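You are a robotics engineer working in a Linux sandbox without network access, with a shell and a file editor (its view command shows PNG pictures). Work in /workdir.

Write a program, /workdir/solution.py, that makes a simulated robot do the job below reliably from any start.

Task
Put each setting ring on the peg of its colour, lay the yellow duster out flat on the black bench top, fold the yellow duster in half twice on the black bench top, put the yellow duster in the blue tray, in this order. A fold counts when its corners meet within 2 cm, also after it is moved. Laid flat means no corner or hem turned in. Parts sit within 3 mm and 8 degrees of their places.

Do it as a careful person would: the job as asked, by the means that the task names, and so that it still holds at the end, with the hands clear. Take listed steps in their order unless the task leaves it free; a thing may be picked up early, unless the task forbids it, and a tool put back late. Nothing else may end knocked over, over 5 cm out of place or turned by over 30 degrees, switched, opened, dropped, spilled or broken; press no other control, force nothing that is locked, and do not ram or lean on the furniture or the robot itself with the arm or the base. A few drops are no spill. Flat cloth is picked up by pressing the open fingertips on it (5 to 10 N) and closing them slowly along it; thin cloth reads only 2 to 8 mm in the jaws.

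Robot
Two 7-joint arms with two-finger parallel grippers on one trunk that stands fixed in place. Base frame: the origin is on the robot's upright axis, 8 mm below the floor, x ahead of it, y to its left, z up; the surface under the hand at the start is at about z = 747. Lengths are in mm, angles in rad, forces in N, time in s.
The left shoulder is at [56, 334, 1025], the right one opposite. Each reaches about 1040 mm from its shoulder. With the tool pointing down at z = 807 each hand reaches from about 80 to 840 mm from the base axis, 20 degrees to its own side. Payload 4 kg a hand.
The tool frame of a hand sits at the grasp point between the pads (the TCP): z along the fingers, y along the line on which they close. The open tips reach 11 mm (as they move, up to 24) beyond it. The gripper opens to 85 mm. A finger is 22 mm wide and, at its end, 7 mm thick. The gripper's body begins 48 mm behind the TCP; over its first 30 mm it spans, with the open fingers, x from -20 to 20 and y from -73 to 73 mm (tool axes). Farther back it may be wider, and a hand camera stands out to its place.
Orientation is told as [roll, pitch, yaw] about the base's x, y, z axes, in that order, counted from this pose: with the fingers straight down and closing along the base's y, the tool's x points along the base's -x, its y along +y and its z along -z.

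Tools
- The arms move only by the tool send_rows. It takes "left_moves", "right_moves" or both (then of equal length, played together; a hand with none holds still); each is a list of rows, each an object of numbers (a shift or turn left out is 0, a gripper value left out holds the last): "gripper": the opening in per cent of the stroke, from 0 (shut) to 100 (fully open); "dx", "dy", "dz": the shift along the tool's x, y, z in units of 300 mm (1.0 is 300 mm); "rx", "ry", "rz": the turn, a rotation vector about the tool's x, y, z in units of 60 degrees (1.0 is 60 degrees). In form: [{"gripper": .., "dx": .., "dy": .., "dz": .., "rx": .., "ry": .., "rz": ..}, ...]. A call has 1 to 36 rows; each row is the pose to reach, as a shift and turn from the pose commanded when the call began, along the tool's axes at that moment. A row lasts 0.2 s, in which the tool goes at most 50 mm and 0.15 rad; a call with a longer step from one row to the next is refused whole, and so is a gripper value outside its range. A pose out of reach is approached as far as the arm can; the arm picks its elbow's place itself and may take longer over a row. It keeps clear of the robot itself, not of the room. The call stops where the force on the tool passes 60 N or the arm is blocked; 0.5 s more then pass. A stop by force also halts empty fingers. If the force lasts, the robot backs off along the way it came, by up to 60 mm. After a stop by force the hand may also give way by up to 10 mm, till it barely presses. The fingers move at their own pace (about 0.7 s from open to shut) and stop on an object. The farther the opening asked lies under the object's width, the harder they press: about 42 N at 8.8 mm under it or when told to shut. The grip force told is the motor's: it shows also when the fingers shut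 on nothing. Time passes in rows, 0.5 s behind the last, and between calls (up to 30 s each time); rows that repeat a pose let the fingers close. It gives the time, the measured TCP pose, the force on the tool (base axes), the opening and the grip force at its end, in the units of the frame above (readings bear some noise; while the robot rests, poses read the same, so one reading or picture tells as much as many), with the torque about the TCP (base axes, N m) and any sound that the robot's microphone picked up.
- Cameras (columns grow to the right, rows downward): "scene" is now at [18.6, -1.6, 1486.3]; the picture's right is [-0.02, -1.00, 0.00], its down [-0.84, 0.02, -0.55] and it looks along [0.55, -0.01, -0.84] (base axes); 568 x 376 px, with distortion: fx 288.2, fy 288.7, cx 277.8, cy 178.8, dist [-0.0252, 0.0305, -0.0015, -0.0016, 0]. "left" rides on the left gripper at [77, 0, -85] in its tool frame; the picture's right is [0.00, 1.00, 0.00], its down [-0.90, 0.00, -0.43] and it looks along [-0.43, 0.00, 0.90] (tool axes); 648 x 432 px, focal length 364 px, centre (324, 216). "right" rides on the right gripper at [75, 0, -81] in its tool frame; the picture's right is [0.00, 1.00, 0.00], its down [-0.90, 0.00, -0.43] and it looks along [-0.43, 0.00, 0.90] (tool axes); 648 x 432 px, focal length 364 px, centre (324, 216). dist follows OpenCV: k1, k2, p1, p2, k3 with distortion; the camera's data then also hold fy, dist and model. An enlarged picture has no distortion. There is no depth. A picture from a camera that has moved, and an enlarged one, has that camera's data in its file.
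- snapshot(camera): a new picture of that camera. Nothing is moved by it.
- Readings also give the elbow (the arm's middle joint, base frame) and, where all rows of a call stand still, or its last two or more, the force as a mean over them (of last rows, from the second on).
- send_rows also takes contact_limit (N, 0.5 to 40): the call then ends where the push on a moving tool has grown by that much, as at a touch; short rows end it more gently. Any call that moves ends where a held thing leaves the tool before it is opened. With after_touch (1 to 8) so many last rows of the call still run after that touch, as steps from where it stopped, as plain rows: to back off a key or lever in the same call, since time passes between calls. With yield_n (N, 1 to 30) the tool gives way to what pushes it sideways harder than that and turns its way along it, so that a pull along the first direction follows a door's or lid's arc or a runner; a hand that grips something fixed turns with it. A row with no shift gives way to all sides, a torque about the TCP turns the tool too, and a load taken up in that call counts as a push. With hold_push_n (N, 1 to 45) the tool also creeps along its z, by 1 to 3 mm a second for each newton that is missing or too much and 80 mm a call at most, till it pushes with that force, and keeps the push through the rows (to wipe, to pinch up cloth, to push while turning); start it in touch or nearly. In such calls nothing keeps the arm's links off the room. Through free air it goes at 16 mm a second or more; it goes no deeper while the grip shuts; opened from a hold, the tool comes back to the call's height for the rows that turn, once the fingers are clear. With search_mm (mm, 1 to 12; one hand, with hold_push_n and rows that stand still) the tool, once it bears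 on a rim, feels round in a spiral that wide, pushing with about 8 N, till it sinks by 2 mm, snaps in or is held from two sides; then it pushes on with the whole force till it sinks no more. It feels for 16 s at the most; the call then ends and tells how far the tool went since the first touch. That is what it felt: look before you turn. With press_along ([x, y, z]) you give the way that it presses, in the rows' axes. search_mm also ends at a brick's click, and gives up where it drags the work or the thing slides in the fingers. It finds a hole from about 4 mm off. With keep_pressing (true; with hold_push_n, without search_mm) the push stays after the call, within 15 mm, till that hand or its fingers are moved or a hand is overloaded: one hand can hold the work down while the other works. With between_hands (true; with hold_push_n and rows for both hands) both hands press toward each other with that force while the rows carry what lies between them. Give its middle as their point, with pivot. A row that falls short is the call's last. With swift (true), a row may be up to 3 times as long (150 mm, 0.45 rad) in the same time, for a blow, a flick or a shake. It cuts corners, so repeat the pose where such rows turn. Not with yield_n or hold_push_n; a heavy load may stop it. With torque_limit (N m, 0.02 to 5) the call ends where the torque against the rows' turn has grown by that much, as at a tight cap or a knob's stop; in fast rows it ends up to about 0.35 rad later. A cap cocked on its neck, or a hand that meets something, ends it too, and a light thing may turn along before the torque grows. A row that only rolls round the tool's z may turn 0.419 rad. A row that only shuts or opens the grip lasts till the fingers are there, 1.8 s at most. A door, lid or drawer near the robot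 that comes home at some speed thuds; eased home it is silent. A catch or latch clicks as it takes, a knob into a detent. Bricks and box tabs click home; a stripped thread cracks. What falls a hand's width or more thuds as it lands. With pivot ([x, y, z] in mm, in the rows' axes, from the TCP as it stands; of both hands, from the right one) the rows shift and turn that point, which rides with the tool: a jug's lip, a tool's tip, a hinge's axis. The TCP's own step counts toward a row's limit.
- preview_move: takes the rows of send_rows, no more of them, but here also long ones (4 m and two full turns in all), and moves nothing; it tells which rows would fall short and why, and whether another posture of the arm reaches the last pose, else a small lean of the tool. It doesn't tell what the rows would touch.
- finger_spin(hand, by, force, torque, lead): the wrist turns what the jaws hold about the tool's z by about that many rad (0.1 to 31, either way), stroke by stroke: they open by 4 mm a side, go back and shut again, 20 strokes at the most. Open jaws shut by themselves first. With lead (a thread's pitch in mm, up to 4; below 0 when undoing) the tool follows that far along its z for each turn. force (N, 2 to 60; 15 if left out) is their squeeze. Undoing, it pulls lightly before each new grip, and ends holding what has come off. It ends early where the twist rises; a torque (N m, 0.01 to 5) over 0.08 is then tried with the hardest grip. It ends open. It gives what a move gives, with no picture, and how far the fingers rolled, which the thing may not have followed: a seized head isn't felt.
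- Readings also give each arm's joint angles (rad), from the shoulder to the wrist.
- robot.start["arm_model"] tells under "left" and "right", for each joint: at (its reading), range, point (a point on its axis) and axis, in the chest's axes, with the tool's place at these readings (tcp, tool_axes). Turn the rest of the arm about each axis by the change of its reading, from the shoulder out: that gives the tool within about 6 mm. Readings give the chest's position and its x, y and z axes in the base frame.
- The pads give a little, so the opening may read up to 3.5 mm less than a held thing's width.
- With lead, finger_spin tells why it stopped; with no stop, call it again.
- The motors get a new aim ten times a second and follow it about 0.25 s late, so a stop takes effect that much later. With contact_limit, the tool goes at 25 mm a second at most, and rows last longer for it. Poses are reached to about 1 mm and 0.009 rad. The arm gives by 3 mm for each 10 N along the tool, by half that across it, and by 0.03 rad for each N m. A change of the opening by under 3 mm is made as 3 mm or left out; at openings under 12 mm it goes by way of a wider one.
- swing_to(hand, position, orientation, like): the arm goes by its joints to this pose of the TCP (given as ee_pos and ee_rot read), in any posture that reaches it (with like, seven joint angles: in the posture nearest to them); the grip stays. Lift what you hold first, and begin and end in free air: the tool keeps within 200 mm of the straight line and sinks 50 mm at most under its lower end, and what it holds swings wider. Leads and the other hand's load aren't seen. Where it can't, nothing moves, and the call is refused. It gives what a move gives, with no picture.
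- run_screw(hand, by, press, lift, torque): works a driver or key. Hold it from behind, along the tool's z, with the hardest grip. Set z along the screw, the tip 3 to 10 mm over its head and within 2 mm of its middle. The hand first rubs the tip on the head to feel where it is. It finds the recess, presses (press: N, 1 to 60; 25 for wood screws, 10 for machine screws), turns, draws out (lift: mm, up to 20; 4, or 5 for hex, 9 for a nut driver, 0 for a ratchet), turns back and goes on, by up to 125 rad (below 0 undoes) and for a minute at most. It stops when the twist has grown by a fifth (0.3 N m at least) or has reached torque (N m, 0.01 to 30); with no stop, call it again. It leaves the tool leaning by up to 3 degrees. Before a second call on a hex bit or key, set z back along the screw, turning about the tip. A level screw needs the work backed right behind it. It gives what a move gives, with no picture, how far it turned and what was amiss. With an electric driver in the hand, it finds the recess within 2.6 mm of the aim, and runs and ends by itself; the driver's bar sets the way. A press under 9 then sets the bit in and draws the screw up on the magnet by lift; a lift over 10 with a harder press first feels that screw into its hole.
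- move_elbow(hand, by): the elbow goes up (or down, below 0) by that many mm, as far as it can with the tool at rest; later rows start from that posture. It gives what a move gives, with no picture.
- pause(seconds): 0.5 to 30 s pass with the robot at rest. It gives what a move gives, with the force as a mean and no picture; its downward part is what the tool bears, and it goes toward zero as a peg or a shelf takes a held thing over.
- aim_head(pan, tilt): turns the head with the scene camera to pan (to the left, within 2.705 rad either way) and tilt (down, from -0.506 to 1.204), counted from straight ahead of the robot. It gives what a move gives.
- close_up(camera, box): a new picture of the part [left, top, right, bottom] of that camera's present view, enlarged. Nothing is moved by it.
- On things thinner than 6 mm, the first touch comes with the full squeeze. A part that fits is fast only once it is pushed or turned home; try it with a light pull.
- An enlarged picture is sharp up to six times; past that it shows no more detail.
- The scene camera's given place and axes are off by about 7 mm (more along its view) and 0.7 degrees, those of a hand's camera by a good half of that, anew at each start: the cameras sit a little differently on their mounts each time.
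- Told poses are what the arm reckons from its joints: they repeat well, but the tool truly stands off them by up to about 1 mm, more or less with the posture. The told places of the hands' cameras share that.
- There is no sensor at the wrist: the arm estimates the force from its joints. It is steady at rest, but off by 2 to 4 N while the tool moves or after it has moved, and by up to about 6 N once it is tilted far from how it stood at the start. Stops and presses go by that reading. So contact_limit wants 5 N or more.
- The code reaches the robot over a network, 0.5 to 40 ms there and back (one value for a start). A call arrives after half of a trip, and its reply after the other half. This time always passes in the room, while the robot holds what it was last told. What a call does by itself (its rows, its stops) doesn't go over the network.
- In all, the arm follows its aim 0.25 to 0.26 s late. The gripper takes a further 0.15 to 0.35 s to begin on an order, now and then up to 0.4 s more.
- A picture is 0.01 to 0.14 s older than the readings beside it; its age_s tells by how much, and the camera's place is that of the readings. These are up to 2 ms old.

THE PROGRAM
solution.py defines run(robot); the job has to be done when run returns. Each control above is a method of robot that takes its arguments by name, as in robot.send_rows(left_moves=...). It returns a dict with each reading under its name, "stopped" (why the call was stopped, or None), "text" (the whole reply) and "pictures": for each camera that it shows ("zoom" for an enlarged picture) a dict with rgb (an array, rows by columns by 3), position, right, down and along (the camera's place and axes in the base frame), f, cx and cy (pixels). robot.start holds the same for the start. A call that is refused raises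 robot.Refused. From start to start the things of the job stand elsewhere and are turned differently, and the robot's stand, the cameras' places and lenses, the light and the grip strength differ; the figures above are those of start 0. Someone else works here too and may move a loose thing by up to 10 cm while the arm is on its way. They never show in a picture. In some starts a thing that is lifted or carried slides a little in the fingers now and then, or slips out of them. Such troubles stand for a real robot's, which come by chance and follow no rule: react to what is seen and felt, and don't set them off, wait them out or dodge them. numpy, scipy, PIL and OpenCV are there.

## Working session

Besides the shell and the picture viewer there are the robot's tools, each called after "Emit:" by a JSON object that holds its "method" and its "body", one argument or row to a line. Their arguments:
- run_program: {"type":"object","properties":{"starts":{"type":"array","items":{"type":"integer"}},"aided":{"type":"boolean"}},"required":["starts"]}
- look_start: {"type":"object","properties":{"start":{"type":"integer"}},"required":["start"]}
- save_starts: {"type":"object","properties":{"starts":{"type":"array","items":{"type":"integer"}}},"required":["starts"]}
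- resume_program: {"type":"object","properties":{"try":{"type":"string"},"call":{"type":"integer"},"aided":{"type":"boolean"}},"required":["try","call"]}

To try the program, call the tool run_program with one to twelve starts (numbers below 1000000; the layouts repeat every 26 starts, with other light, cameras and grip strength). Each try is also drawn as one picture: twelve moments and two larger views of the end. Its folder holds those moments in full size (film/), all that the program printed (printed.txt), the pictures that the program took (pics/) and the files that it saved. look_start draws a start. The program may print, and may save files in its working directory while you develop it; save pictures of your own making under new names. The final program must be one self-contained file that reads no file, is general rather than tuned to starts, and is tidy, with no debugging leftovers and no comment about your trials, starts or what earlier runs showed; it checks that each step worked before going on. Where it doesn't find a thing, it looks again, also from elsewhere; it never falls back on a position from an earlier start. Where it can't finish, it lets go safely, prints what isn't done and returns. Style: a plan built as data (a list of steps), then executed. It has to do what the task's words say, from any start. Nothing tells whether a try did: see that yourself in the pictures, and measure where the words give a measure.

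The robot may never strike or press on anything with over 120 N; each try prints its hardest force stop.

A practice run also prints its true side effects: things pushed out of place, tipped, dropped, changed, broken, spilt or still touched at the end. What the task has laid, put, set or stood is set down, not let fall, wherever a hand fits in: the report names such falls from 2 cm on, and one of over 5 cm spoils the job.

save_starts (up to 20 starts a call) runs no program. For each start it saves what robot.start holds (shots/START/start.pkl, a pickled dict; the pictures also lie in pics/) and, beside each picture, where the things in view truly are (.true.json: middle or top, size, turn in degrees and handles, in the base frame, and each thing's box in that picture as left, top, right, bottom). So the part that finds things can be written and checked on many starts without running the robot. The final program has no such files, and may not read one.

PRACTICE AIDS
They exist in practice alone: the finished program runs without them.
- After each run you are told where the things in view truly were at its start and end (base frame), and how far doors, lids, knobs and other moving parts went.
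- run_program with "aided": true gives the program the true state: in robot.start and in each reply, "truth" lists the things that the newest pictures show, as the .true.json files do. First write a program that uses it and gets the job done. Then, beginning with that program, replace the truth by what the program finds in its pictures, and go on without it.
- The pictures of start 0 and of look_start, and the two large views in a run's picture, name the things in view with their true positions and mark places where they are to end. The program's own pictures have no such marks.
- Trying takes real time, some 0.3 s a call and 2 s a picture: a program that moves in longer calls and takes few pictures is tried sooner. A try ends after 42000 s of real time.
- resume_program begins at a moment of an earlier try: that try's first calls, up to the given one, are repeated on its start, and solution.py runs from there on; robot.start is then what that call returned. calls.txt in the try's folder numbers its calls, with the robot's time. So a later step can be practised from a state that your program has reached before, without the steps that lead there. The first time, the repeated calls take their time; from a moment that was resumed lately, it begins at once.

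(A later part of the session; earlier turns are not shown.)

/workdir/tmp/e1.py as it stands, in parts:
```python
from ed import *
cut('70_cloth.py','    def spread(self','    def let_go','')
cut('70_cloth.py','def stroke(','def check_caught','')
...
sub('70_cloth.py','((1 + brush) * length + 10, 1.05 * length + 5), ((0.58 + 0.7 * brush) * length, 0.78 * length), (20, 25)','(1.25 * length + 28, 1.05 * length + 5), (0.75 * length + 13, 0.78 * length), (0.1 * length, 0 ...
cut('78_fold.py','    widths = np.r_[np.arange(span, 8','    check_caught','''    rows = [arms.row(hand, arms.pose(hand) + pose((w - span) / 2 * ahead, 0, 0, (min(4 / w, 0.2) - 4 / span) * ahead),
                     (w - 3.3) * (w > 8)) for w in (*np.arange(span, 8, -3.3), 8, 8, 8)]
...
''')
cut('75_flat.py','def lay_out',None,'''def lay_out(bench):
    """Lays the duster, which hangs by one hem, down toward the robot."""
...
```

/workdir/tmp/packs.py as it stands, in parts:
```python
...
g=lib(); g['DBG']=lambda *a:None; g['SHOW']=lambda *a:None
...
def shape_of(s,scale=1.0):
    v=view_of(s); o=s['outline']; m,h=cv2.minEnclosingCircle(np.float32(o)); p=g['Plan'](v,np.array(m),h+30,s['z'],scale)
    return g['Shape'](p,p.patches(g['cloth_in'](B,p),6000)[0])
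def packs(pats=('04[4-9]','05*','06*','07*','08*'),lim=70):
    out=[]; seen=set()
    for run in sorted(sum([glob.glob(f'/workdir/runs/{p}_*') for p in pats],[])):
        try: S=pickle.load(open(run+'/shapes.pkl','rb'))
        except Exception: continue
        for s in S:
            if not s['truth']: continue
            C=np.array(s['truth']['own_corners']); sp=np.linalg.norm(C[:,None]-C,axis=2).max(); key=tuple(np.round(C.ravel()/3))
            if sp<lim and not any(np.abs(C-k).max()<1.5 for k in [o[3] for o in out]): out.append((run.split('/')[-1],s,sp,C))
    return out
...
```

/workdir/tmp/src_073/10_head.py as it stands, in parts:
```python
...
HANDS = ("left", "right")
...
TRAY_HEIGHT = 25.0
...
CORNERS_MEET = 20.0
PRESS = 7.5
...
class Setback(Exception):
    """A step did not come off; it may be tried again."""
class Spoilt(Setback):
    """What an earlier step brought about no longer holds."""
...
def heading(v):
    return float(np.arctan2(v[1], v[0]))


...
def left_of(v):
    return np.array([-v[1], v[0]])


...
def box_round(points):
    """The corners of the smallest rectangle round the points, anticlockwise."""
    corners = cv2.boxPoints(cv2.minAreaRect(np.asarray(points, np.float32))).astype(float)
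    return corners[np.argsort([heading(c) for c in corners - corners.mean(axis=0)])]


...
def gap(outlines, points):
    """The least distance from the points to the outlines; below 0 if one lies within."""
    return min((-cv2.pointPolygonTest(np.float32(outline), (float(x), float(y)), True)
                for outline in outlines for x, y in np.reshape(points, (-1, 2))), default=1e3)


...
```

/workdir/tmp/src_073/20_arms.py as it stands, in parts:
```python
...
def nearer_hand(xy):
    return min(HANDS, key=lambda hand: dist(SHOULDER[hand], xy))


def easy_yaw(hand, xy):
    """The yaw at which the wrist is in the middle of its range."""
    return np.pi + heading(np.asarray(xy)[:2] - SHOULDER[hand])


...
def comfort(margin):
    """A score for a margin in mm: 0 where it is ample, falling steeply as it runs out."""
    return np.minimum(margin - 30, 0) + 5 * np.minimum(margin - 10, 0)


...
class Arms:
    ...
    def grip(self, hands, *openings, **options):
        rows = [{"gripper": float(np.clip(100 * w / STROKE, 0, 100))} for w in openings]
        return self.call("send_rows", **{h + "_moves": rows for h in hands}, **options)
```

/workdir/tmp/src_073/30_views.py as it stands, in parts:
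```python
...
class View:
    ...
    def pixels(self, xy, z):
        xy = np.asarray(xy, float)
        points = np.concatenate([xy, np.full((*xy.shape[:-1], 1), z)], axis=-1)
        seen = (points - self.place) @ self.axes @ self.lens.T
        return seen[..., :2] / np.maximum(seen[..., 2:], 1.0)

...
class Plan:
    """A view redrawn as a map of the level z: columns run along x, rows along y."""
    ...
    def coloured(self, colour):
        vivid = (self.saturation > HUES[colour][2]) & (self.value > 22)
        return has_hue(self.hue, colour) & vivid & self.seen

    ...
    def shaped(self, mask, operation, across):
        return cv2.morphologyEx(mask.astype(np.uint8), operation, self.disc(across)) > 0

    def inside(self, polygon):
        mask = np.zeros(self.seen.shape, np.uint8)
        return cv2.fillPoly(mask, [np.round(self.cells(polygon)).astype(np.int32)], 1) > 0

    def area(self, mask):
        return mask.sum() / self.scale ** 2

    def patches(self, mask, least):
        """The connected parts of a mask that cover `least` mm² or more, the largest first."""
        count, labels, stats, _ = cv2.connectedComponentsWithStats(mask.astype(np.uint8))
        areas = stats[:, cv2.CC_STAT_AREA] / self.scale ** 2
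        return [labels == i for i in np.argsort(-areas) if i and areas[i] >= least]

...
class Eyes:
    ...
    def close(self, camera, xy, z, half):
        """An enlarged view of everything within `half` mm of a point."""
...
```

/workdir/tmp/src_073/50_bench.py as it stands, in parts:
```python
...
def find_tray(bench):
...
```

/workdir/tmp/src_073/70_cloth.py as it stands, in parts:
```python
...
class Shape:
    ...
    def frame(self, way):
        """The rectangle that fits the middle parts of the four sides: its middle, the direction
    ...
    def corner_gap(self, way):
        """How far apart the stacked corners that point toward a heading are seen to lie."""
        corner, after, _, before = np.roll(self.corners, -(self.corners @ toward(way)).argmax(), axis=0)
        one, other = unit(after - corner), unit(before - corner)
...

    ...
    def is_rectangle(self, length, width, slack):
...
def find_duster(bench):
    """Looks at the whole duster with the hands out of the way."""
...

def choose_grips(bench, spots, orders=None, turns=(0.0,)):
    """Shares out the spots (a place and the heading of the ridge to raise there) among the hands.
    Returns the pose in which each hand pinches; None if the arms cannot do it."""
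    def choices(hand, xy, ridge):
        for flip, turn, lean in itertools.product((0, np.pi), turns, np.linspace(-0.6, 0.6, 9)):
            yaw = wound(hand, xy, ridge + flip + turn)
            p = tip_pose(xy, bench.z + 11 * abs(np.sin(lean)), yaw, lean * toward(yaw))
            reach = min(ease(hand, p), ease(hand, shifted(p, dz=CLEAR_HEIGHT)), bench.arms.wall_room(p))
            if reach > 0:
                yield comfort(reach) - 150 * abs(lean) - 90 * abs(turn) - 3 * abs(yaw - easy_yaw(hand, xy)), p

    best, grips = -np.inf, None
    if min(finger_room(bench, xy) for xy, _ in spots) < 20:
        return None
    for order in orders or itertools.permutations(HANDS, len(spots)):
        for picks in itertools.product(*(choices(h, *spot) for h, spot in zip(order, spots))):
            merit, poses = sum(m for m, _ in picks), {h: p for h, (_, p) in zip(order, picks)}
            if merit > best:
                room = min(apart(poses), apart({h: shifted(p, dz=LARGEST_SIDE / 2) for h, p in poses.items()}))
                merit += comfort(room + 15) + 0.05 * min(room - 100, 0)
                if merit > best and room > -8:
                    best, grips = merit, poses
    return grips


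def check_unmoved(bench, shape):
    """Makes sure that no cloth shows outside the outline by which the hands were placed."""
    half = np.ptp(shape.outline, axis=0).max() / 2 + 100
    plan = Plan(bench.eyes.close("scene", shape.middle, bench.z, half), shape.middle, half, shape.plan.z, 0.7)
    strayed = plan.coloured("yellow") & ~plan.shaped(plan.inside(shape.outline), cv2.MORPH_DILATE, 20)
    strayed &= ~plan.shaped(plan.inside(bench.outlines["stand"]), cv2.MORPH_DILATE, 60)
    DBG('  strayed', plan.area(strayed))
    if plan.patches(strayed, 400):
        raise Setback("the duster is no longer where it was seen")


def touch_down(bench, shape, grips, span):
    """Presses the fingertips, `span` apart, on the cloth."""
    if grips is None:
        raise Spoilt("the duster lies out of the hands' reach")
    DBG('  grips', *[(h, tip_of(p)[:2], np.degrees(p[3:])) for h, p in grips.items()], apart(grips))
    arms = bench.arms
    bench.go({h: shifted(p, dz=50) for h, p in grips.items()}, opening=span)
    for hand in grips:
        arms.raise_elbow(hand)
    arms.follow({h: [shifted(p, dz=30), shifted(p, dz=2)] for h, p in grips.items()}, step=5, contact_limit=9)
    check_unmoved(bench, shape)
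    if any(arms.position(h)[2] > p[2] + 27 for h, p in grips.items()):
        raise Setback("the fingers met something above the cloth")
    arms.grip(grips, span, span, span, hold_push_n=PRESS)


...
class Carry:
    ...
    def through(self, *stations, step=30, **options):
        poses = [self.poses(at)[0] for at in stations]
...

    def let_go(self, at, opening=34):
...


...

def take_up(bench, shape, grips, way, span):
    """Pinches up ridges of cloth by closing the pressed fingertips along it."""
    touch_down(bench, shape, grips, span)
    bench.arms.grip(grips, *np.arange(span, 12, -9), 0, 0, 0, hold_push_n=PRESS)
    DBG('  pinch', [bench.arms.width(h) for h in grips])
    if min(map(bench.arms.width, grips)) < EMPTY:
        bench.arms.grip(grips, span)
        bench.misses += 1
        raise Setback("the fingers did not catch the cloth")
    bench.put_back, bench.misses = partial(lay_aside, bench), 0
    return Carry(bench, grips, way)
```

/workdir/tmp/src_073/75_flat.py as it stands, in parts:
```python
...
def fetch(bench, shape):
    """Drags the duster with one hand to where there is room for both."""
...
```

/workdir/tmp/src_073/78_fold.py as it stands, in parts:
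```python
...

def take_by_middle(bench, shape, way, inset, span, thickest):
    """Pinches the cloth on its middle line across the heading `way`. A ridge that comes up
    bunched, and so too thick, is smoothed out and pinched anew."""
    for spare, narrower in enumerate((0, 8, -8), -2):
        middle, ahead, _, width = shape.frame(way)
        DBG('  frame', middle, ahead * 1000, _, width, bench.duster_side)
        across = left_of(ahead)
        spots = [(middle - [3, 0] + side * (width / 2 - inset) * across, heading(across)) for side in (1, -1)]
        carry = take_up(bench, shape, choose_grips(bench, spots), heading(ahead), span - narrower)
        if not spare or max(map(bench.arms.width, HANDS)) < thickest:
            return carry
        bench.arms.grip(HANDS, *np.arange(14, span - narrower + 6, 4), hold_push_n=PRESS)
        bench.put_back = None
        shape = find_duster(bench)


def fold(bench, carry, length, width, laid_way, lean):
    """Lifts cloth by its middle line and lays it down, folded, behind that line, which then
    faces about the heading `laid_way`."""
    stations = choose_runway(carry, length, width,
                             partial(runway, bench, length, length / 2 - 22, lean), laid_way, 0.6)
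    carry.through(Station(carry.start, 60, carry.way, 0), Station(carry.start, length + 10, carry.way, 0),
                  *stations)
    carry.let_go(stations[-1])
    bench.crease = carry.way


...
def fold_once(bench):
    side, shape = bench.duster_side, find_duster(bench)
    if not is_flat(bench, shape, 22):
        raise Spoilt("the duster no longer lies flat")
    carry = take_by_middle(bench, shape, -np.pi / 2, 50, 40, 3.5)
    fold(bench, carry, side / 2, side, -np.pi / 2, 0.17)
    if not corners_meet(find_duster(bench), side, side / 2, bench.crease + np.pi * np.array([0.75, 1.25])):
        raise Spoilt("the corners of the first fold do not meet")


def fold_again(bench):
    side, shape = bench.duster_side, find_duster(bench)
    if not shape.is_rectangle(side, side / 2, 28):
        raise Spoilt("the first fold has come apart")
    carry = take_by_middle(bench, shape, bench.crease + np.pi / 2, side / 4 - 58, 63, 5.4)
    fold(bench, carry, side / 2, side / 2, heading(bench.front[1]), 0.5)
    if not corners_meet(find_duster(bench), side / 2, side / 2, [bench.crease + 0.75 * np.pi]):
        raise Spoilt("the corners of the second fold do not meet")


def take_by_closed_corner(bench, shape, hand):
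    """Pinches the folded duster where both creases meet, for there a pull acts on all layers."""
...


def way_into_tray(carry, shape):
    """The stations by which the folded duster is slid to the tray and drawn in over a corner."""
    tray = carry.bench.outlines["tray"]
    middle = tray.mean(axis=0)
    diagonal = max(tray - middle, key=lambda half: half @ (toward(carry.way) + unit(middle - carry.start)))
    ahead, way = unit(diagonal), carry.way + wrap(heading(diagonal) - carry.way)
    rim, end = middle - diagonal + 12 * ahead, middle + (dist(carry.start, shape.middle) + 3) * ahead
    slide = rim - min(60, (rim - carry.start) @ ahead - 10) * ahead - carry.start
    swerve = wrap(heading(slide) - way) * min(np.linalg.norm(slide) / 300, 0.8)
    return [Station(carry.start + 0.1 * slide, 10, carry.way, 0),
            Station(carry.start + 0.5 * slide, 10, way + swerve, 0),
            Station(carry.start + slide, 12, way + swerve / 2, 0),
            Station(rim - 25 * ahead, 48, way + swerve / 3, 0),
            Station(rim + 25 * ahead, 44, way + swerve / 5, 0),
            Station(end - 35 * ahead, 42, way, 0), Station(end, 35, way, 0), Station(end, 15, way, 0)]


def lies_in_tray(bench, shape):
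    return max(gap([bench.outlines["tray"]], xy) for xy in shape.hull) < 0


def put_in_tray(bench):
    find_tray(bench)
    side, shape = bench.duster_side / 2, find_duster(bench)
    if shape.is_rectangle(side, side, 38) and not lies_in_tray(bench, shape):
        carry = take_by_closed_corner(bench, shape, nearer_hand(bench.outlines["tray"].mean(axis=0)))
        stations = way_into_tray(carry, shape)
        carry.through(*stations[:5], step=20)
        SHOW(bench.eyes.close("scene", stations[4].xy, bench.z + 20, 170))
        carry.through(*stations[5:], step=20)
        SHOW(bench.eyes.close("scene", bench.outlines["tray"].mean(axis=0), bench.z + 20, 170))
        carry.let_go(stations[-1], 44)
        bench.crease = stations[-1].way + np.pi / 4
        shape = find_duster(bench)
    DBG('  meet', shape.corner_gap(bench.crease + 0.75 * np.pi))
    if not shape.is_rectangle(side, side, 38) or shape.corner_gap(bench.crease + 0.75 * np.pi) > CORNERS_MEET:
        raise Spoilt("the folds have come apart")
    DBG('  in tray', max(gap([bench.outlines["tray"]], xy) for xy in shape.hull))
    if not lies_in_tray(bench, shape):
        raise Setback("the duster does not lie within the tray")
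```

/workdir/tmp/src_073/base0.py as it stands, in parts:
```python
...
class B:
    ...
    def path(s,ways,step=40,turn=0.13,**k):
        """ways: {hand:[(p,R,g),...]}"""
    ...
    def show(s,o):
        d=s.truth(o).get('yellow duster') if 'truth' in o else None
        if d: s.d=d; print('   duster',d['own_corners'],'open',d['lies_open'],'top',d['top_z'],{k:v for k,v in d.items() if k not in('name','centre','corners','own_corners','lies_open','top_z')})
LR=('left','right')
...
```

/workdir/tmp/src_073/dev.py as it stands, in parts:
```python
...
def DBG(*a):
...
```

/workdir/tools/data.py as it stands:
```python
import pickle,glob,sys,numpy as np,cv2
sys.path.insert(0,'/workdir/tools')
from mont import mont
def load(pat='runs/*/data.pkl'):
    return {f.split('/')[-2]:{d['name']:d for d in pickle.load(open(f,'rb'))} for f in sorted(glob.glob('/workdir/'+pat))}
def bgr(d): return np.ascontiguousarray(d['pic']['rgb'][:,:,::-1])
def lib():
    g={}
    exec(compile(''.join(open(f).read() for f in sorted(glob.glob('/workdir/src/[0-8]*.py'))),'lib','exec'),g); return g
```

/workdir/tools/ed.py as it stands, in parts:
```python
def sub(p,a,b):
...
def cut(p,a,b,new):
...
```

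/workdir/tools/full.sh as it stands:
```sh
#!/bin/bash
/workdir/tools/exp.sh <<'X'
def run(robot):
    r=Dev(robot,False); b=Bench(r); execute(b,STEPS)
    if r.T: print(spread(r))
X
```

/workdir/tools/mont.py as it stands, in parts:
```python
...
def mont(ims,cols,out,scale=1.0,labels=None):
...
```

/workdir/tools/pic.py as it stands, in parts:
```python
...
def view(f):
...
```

View /workdir/tmp/a.png

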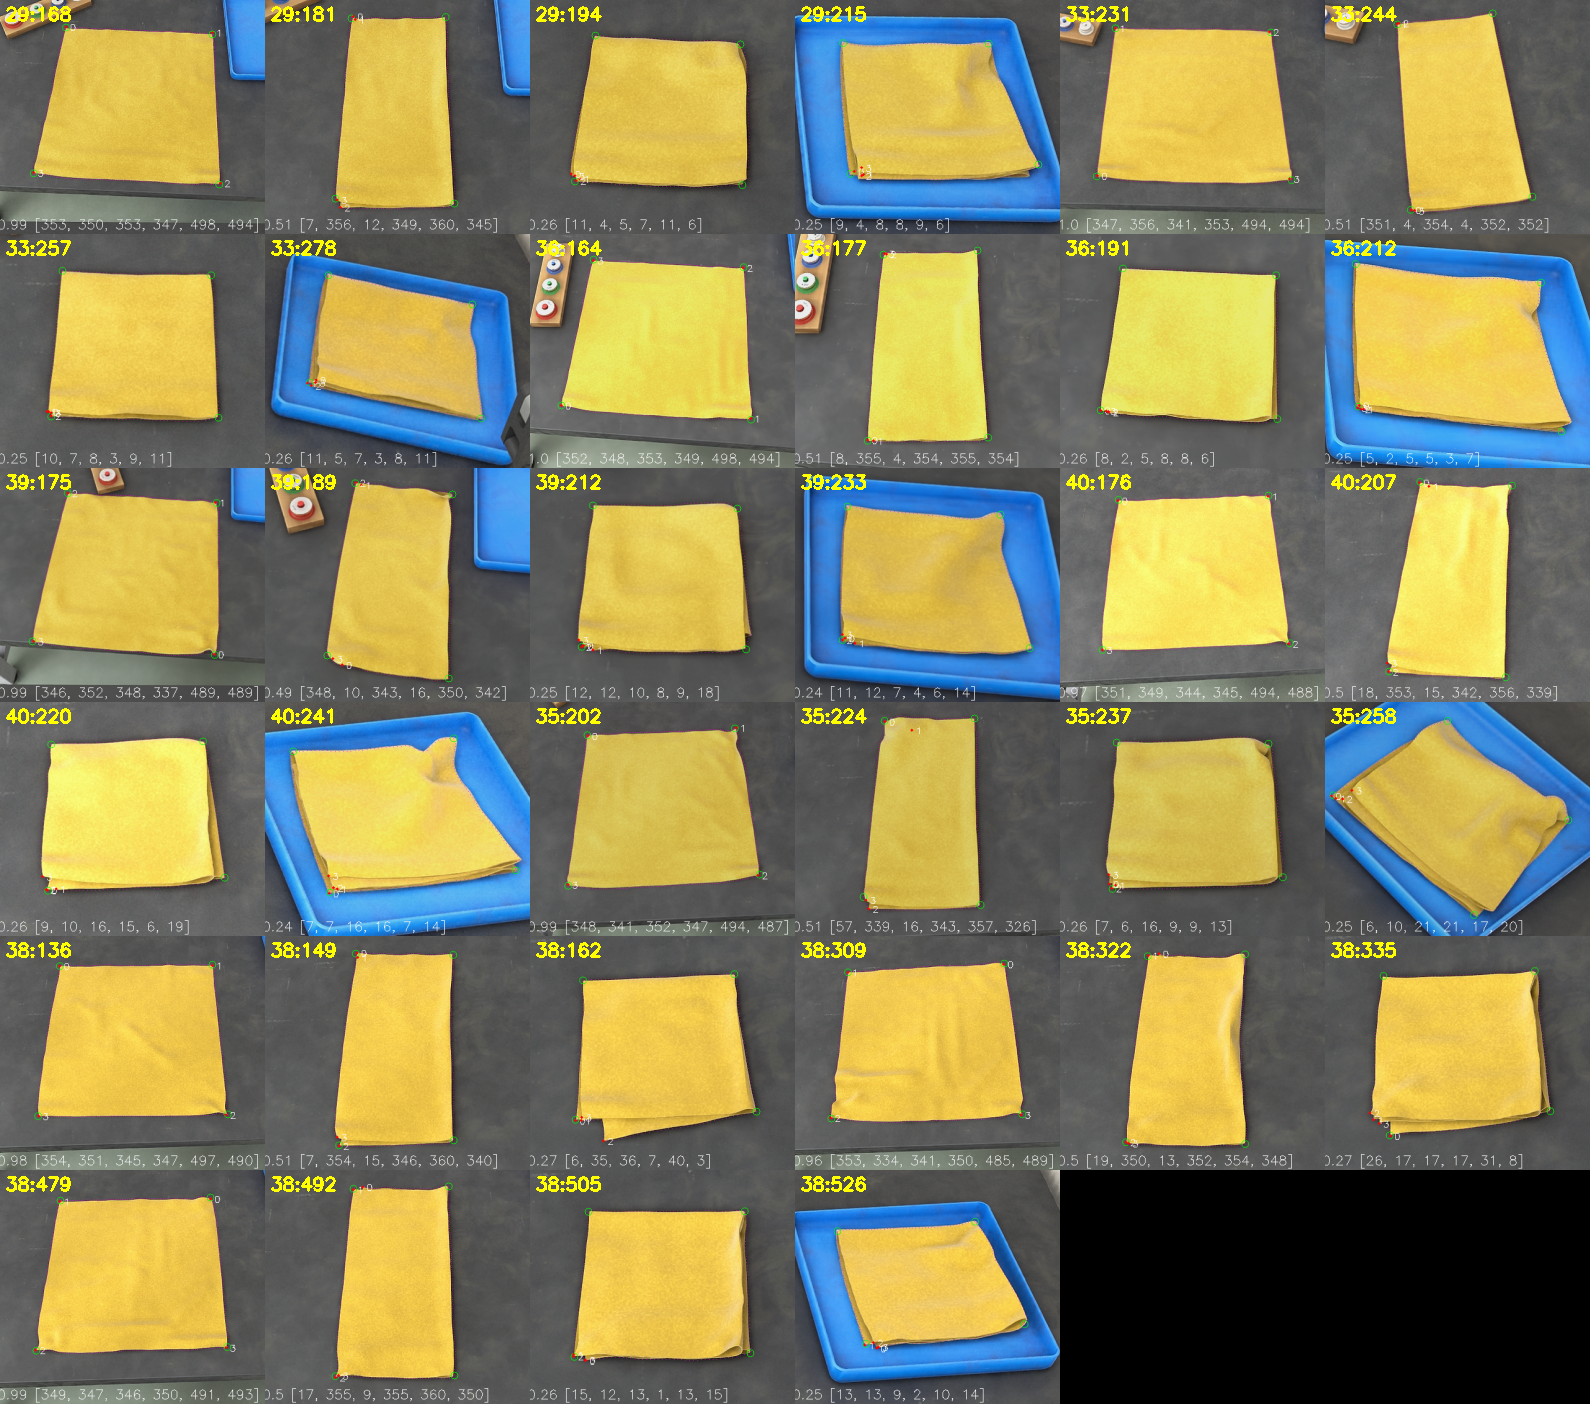

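```bash
cd /workdir && export PYTHONPATH=$PYTHONPATH:tools && cat > tmp/t8.py <<'E'
import sys; sys.path.insert(0,'/workdir/tmp')
from packs import *
from mont import mont
pats=sys.argv[1:]; out=[];seen=[]
for run in sorted(sum([glob.glob(f'/workdir/runs/{p}_*') for p in pats],[])):
    try: S=pickle.load(open(run+'/shapes.pkl','rb'))
    except Exception: continue
    for s in S:
        if not s['truth']: continue
        C=np.array(s['truth']['own_corners']); d=np.linalg.norm(C-np.roll(C,-1,0),axis=1); k=int(d[0]>d[1])
        if max(d[k],d[k+2])<75 and min(d[1-k],d[3-k])>300 and 0.46<s['truth']['lies_open']<0.55 and not any(np.abs(C-o).max()<6 for o in seen):
            seen.append(C); sh=shape_of(s)
            for j in (k,k+2):
                q=np.roll(sh.corners,-np.linalg.norm(sh.corners-C[j,:2],axis=1).argmin(),0); u=g['unit'](q[0]-q[3]); w=g['left_of'](u)
                t=np.arange(-85,15,0.7); G=q[0]+t[None,:,None]*u-t[:,None,None]*w
                im=cv2.remap(s['rgb'],np.float32(sh.plan.view.pixels(G,s['z'])),None,cv2.INTER_CUBIC)[:,:,::-1].copy()
                cv2.putText(im,f'{run.split("/")[-1][1:3]}:{d[j]:.0f}',(3,14),0,0.5,(0,0,0),1); out.append((d[j],im))
out.sort(key=lambda o:-o[0]); mont([o[1] for o in out[:40]],10,'/workdir/tmp/a.png')
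E
python tmp/t8.py 04[1-9] 050 065 073
```

```text
(no output)
```

View /workdir/tmp/a.png

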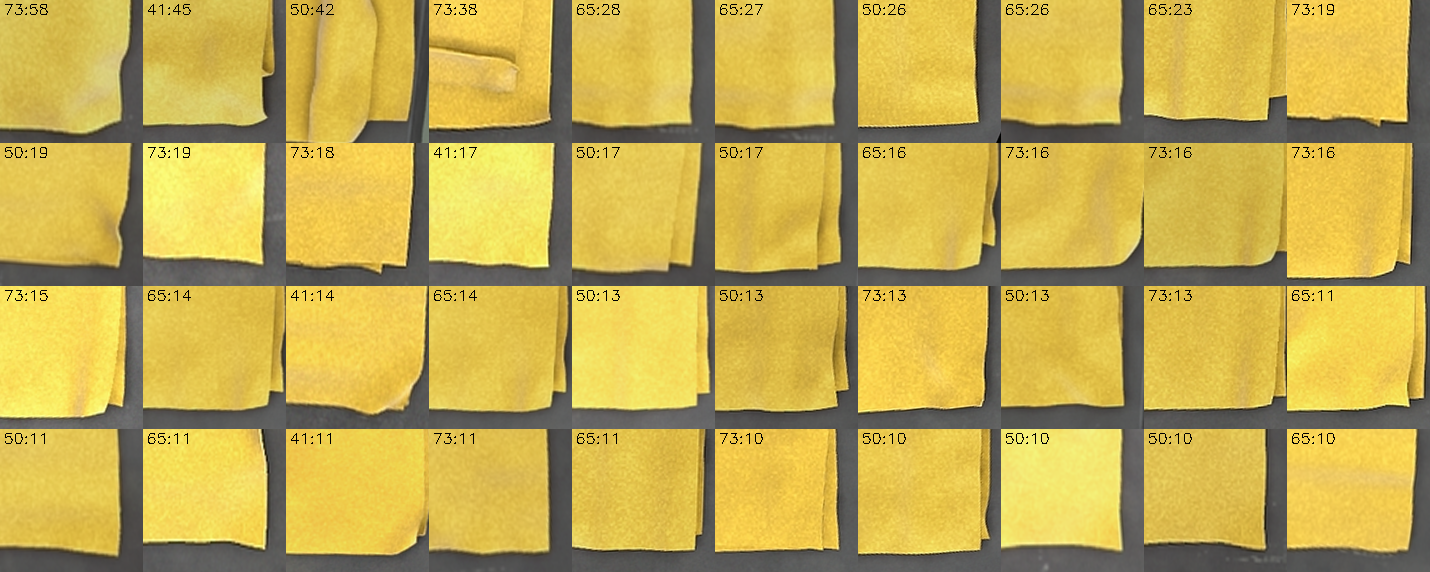

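```bash
cd /workdir && export PYTHONPATH=$PYTHONPATH:tools && python - <<'E'
from ed import *
cut('78_fold.py','def take_by_middle','def fold(','''Pinch = namedtuple("Pinch", "inset span behind thickest")

FIRST_FOLD = Pinch(50, 40, 3, 2.75), Pinch(72, 34, 3, 3.5), Pinch(60, 48, 3, np.inf)
SECOND_FOLD = Pinch(31, 63, 1, 5.4), Pinch(22, 57, 1, 5.4), Pinch(31, 71, 1, np.inf)


def grips_on_middle(bench, shape, ways, pinch):
    """The grips on the cloth's middle line across the first of these headings that the arms can
    manage, and that heading."""
    for way in ways:
        middle, ahead, _, width = shape.frame(way)
        DBG('  frame', middle, ahead * 1000, _, width, bench.duster_side)
        aside = (width / 2 - pinch.inset) * left_of(ahead)
        spots = [(middle - pinch.behind * ahead + side * aside, heading(aside)) for side in (1, -1)]
        grips = choose_grips(bench, spots, swing=ways[0] - way)
        if grips:
            return grips, heading(ahead)
    fetch(bench, shape)
    raise Spoilt("the duster had to be brought within reach")


def take_by_middle(bench, shape, ways, pinches):
    """Pinches the cloth on its middle line. A ridge that comes up bunched, and so too thick, is
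    smoothed out and pinched anew."""
    for pinch in pinches:
        carry = take_up(bench, shape, *grips_on_middle(bench, shape, ways, pinch), pinch.span)
        if max(map(bench.arms.width, HANDS)) < pinch.thickest:
            return carry
        bench.arms.grip(HANDS, *np.arange(14, pinch.span + 6, 4), hold_push_n=PRESS)
        bench.put_back = None
        shape = find_duster(bench)


''')
sub('78_fold.py','shape, -np.pi / 2, 50, 40, 3.5)','shape, (-np.pi / 2, 0.0), FIRST_FOLD)')
sub('78_fold.py','shape, bench.crease + np.pi / 2, side / 4 - 58, 63, 5.4)','shape, [bench.crease + np.pi / 2], SECOND_FOLD)')
sub('70_cloth.py','''turns=(0.0,)):
    """Shares out the spots (a place and the heading of the ridge to raise there) among the hands.
    Returns the pose in which each hand pinches; None if the arms cannot do it."""''','''turns=(0.0,), swing=0.0):
    """Shares out the spots (a place and the heading of the ridge to raise there) among the hands,
    which are to turn by `swing` afterwards. Returns the pose in which each hand pinches; None if
    the arms cannot do it."""''')
sub('70_cloth.py',"                yield comfort(reach) - 150 * abs(lean) - 90 * abs(turn) - 3 * abs(yaw - easy_yaw(hand, xy)), p","""                twist = abs(yaw + swing - easy_yaw(hand, xy))
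                yield comfort(reach) - 150 * abs(lean) - 90 * abs(turn) - 3 * twist, p""")
cut('70_cloth.py','def check_unmoved','def touch_down','''def check_unmoved(bench, name, colour, height):
    """Makes sure that nothing of a thing shows outside the outline by which the hands are led."""
    outline, z = bench.outlines[name], bench.z + height
    middle, half = box_round(outline).mean(axis=0), np.ptp(outline, axis=0).max() / 2 + 100
    plan = Plan(bench.eyes.close("scene", middle, z, half), middle, half, z, 0.7)
    strayed = plan.coloured(colour) & ~plan.shaped(plan.inside(outline), cv2.MORPH_DILATE, 16 + 2 * height)
    strayed &= ~plan.shaped(plan.inside(bench.outlines["stand"]), cv2.MORPH_DILATE, 60)
    DBG('  strayed', plan.area(strayed))
    if plan.patches(strayed, 400):
        raise Setback(f"the {name} is no longer where it was seen")


''')
sub('70_cloth.py','check_unmoved(bench, shape)','check_unmoved(bench, "duster", "yellow", 2)')
sub('70_cloth.py','touch_down(bench, shape, ','touch_down(bench, ')
for f in ('70_cloth.py','75_flat.py','78_fold.py'): sub(f,'take_up(bench, shape, ','take_up(bench, ')
cut('78_fold.py','def put_in_tray',None,'''def slide_into_tray(bench, shape):
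    carry = take_by_closed_corner(bench, shape, nearer_hand(bench.outlines["tray"].mean(axis=0)))
    stations = way_into_tray(carry, shape)
    for part in (stations[:2], stations[2:4], stations[4:7], stations[7:]):
        check_unmoved(bench, "tray", "blue", TRAY_HEIGHT)
        carry.through(*part, step=20)
        bench.crease = carry.way + np.pi / 4
    carry.let_go(stations[-1], 44)


def put_in_tray(bench):
    side = bench.duster_side / 2
    for moved in (False, True):
        find_tray(bench)
        shape = find_duster(bench)
        DBG('  meet', shape.corner_gap(bench.crease + 0.75 * np.pi))
        if not shape.is_rectangle(side, side, 38) or shape.corner_gap(bench.crease + 0.75 * np.pi) > CORNERS_MEET - 2:
            raise Spoilt("the folds have come apart")
        DBG('  in tray', max(gap([bench.outlines["tray"]], xy) for xy in shape.hull))
        if max(gap([bench.outlines["tray"]], xy) for xy in shape.hull) < 0:
            return
        if moved:
            raise Setback("the duster does not lie within the tray")
        slide_into_tray(bench, shape)
''')
cut('78_fold.py','def lies_in_tray','def slide_into_tray','')
E
grep -n "outlines\[.duster" src/[0-8]*.py; grep -h 'in tray' runs/073*/log.txt; tools/log.sh 073_start38 'SETBACK' 60 | grep -c pinch;  python tools/flat.py 8 0.4 073_start38:163 073_start33 073_start35
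```

```text
src/60_rings.py:99:        heap = np.array([gap([bench.outlines["duster"]], line[::3]) for line in leg])
src/60_rings.py:103:    low = gap([bench.outlines["duster"]], [leg[best, 5:] for leg in legs]) > 25
src/70_cloth.py:116:        bench.outlines["duster"] = shape.hull
#215   in tray -22.85
#278   in tray -6.34
#258   in tray -13.49
#212   in tray -7.6
#526   in tray -13.88
#233   in tray -13.9
#241   in tray -13.13
19
```

View /workdir/tmp/a.png

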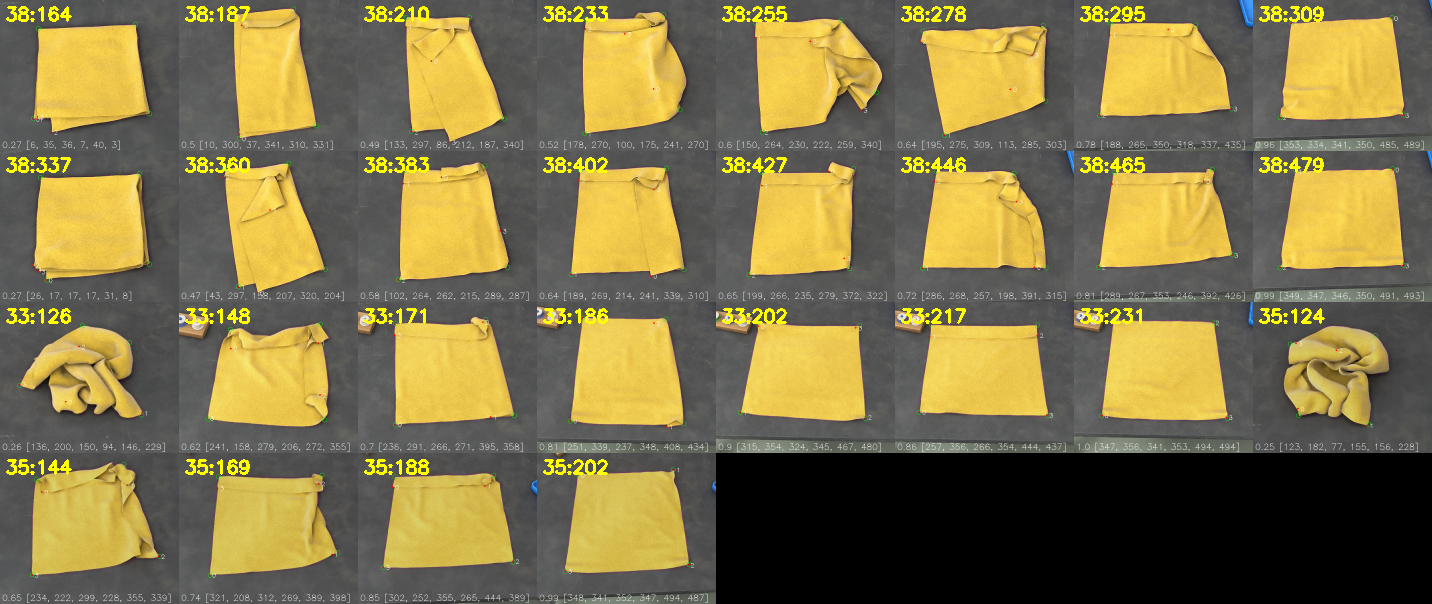

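```bash
cd /workdir && export PYTHONPATH=$PYTHONPATH:tools && python - <<'E'
from ed import *
sub('78_fold.py','shape.middle) + 3) * ahead','shape.middle) - 2) * ahead')
E
tools/full.sh; python -m pyflakes solution.py 2>/dev/null | head
```

```text
(no output)
```

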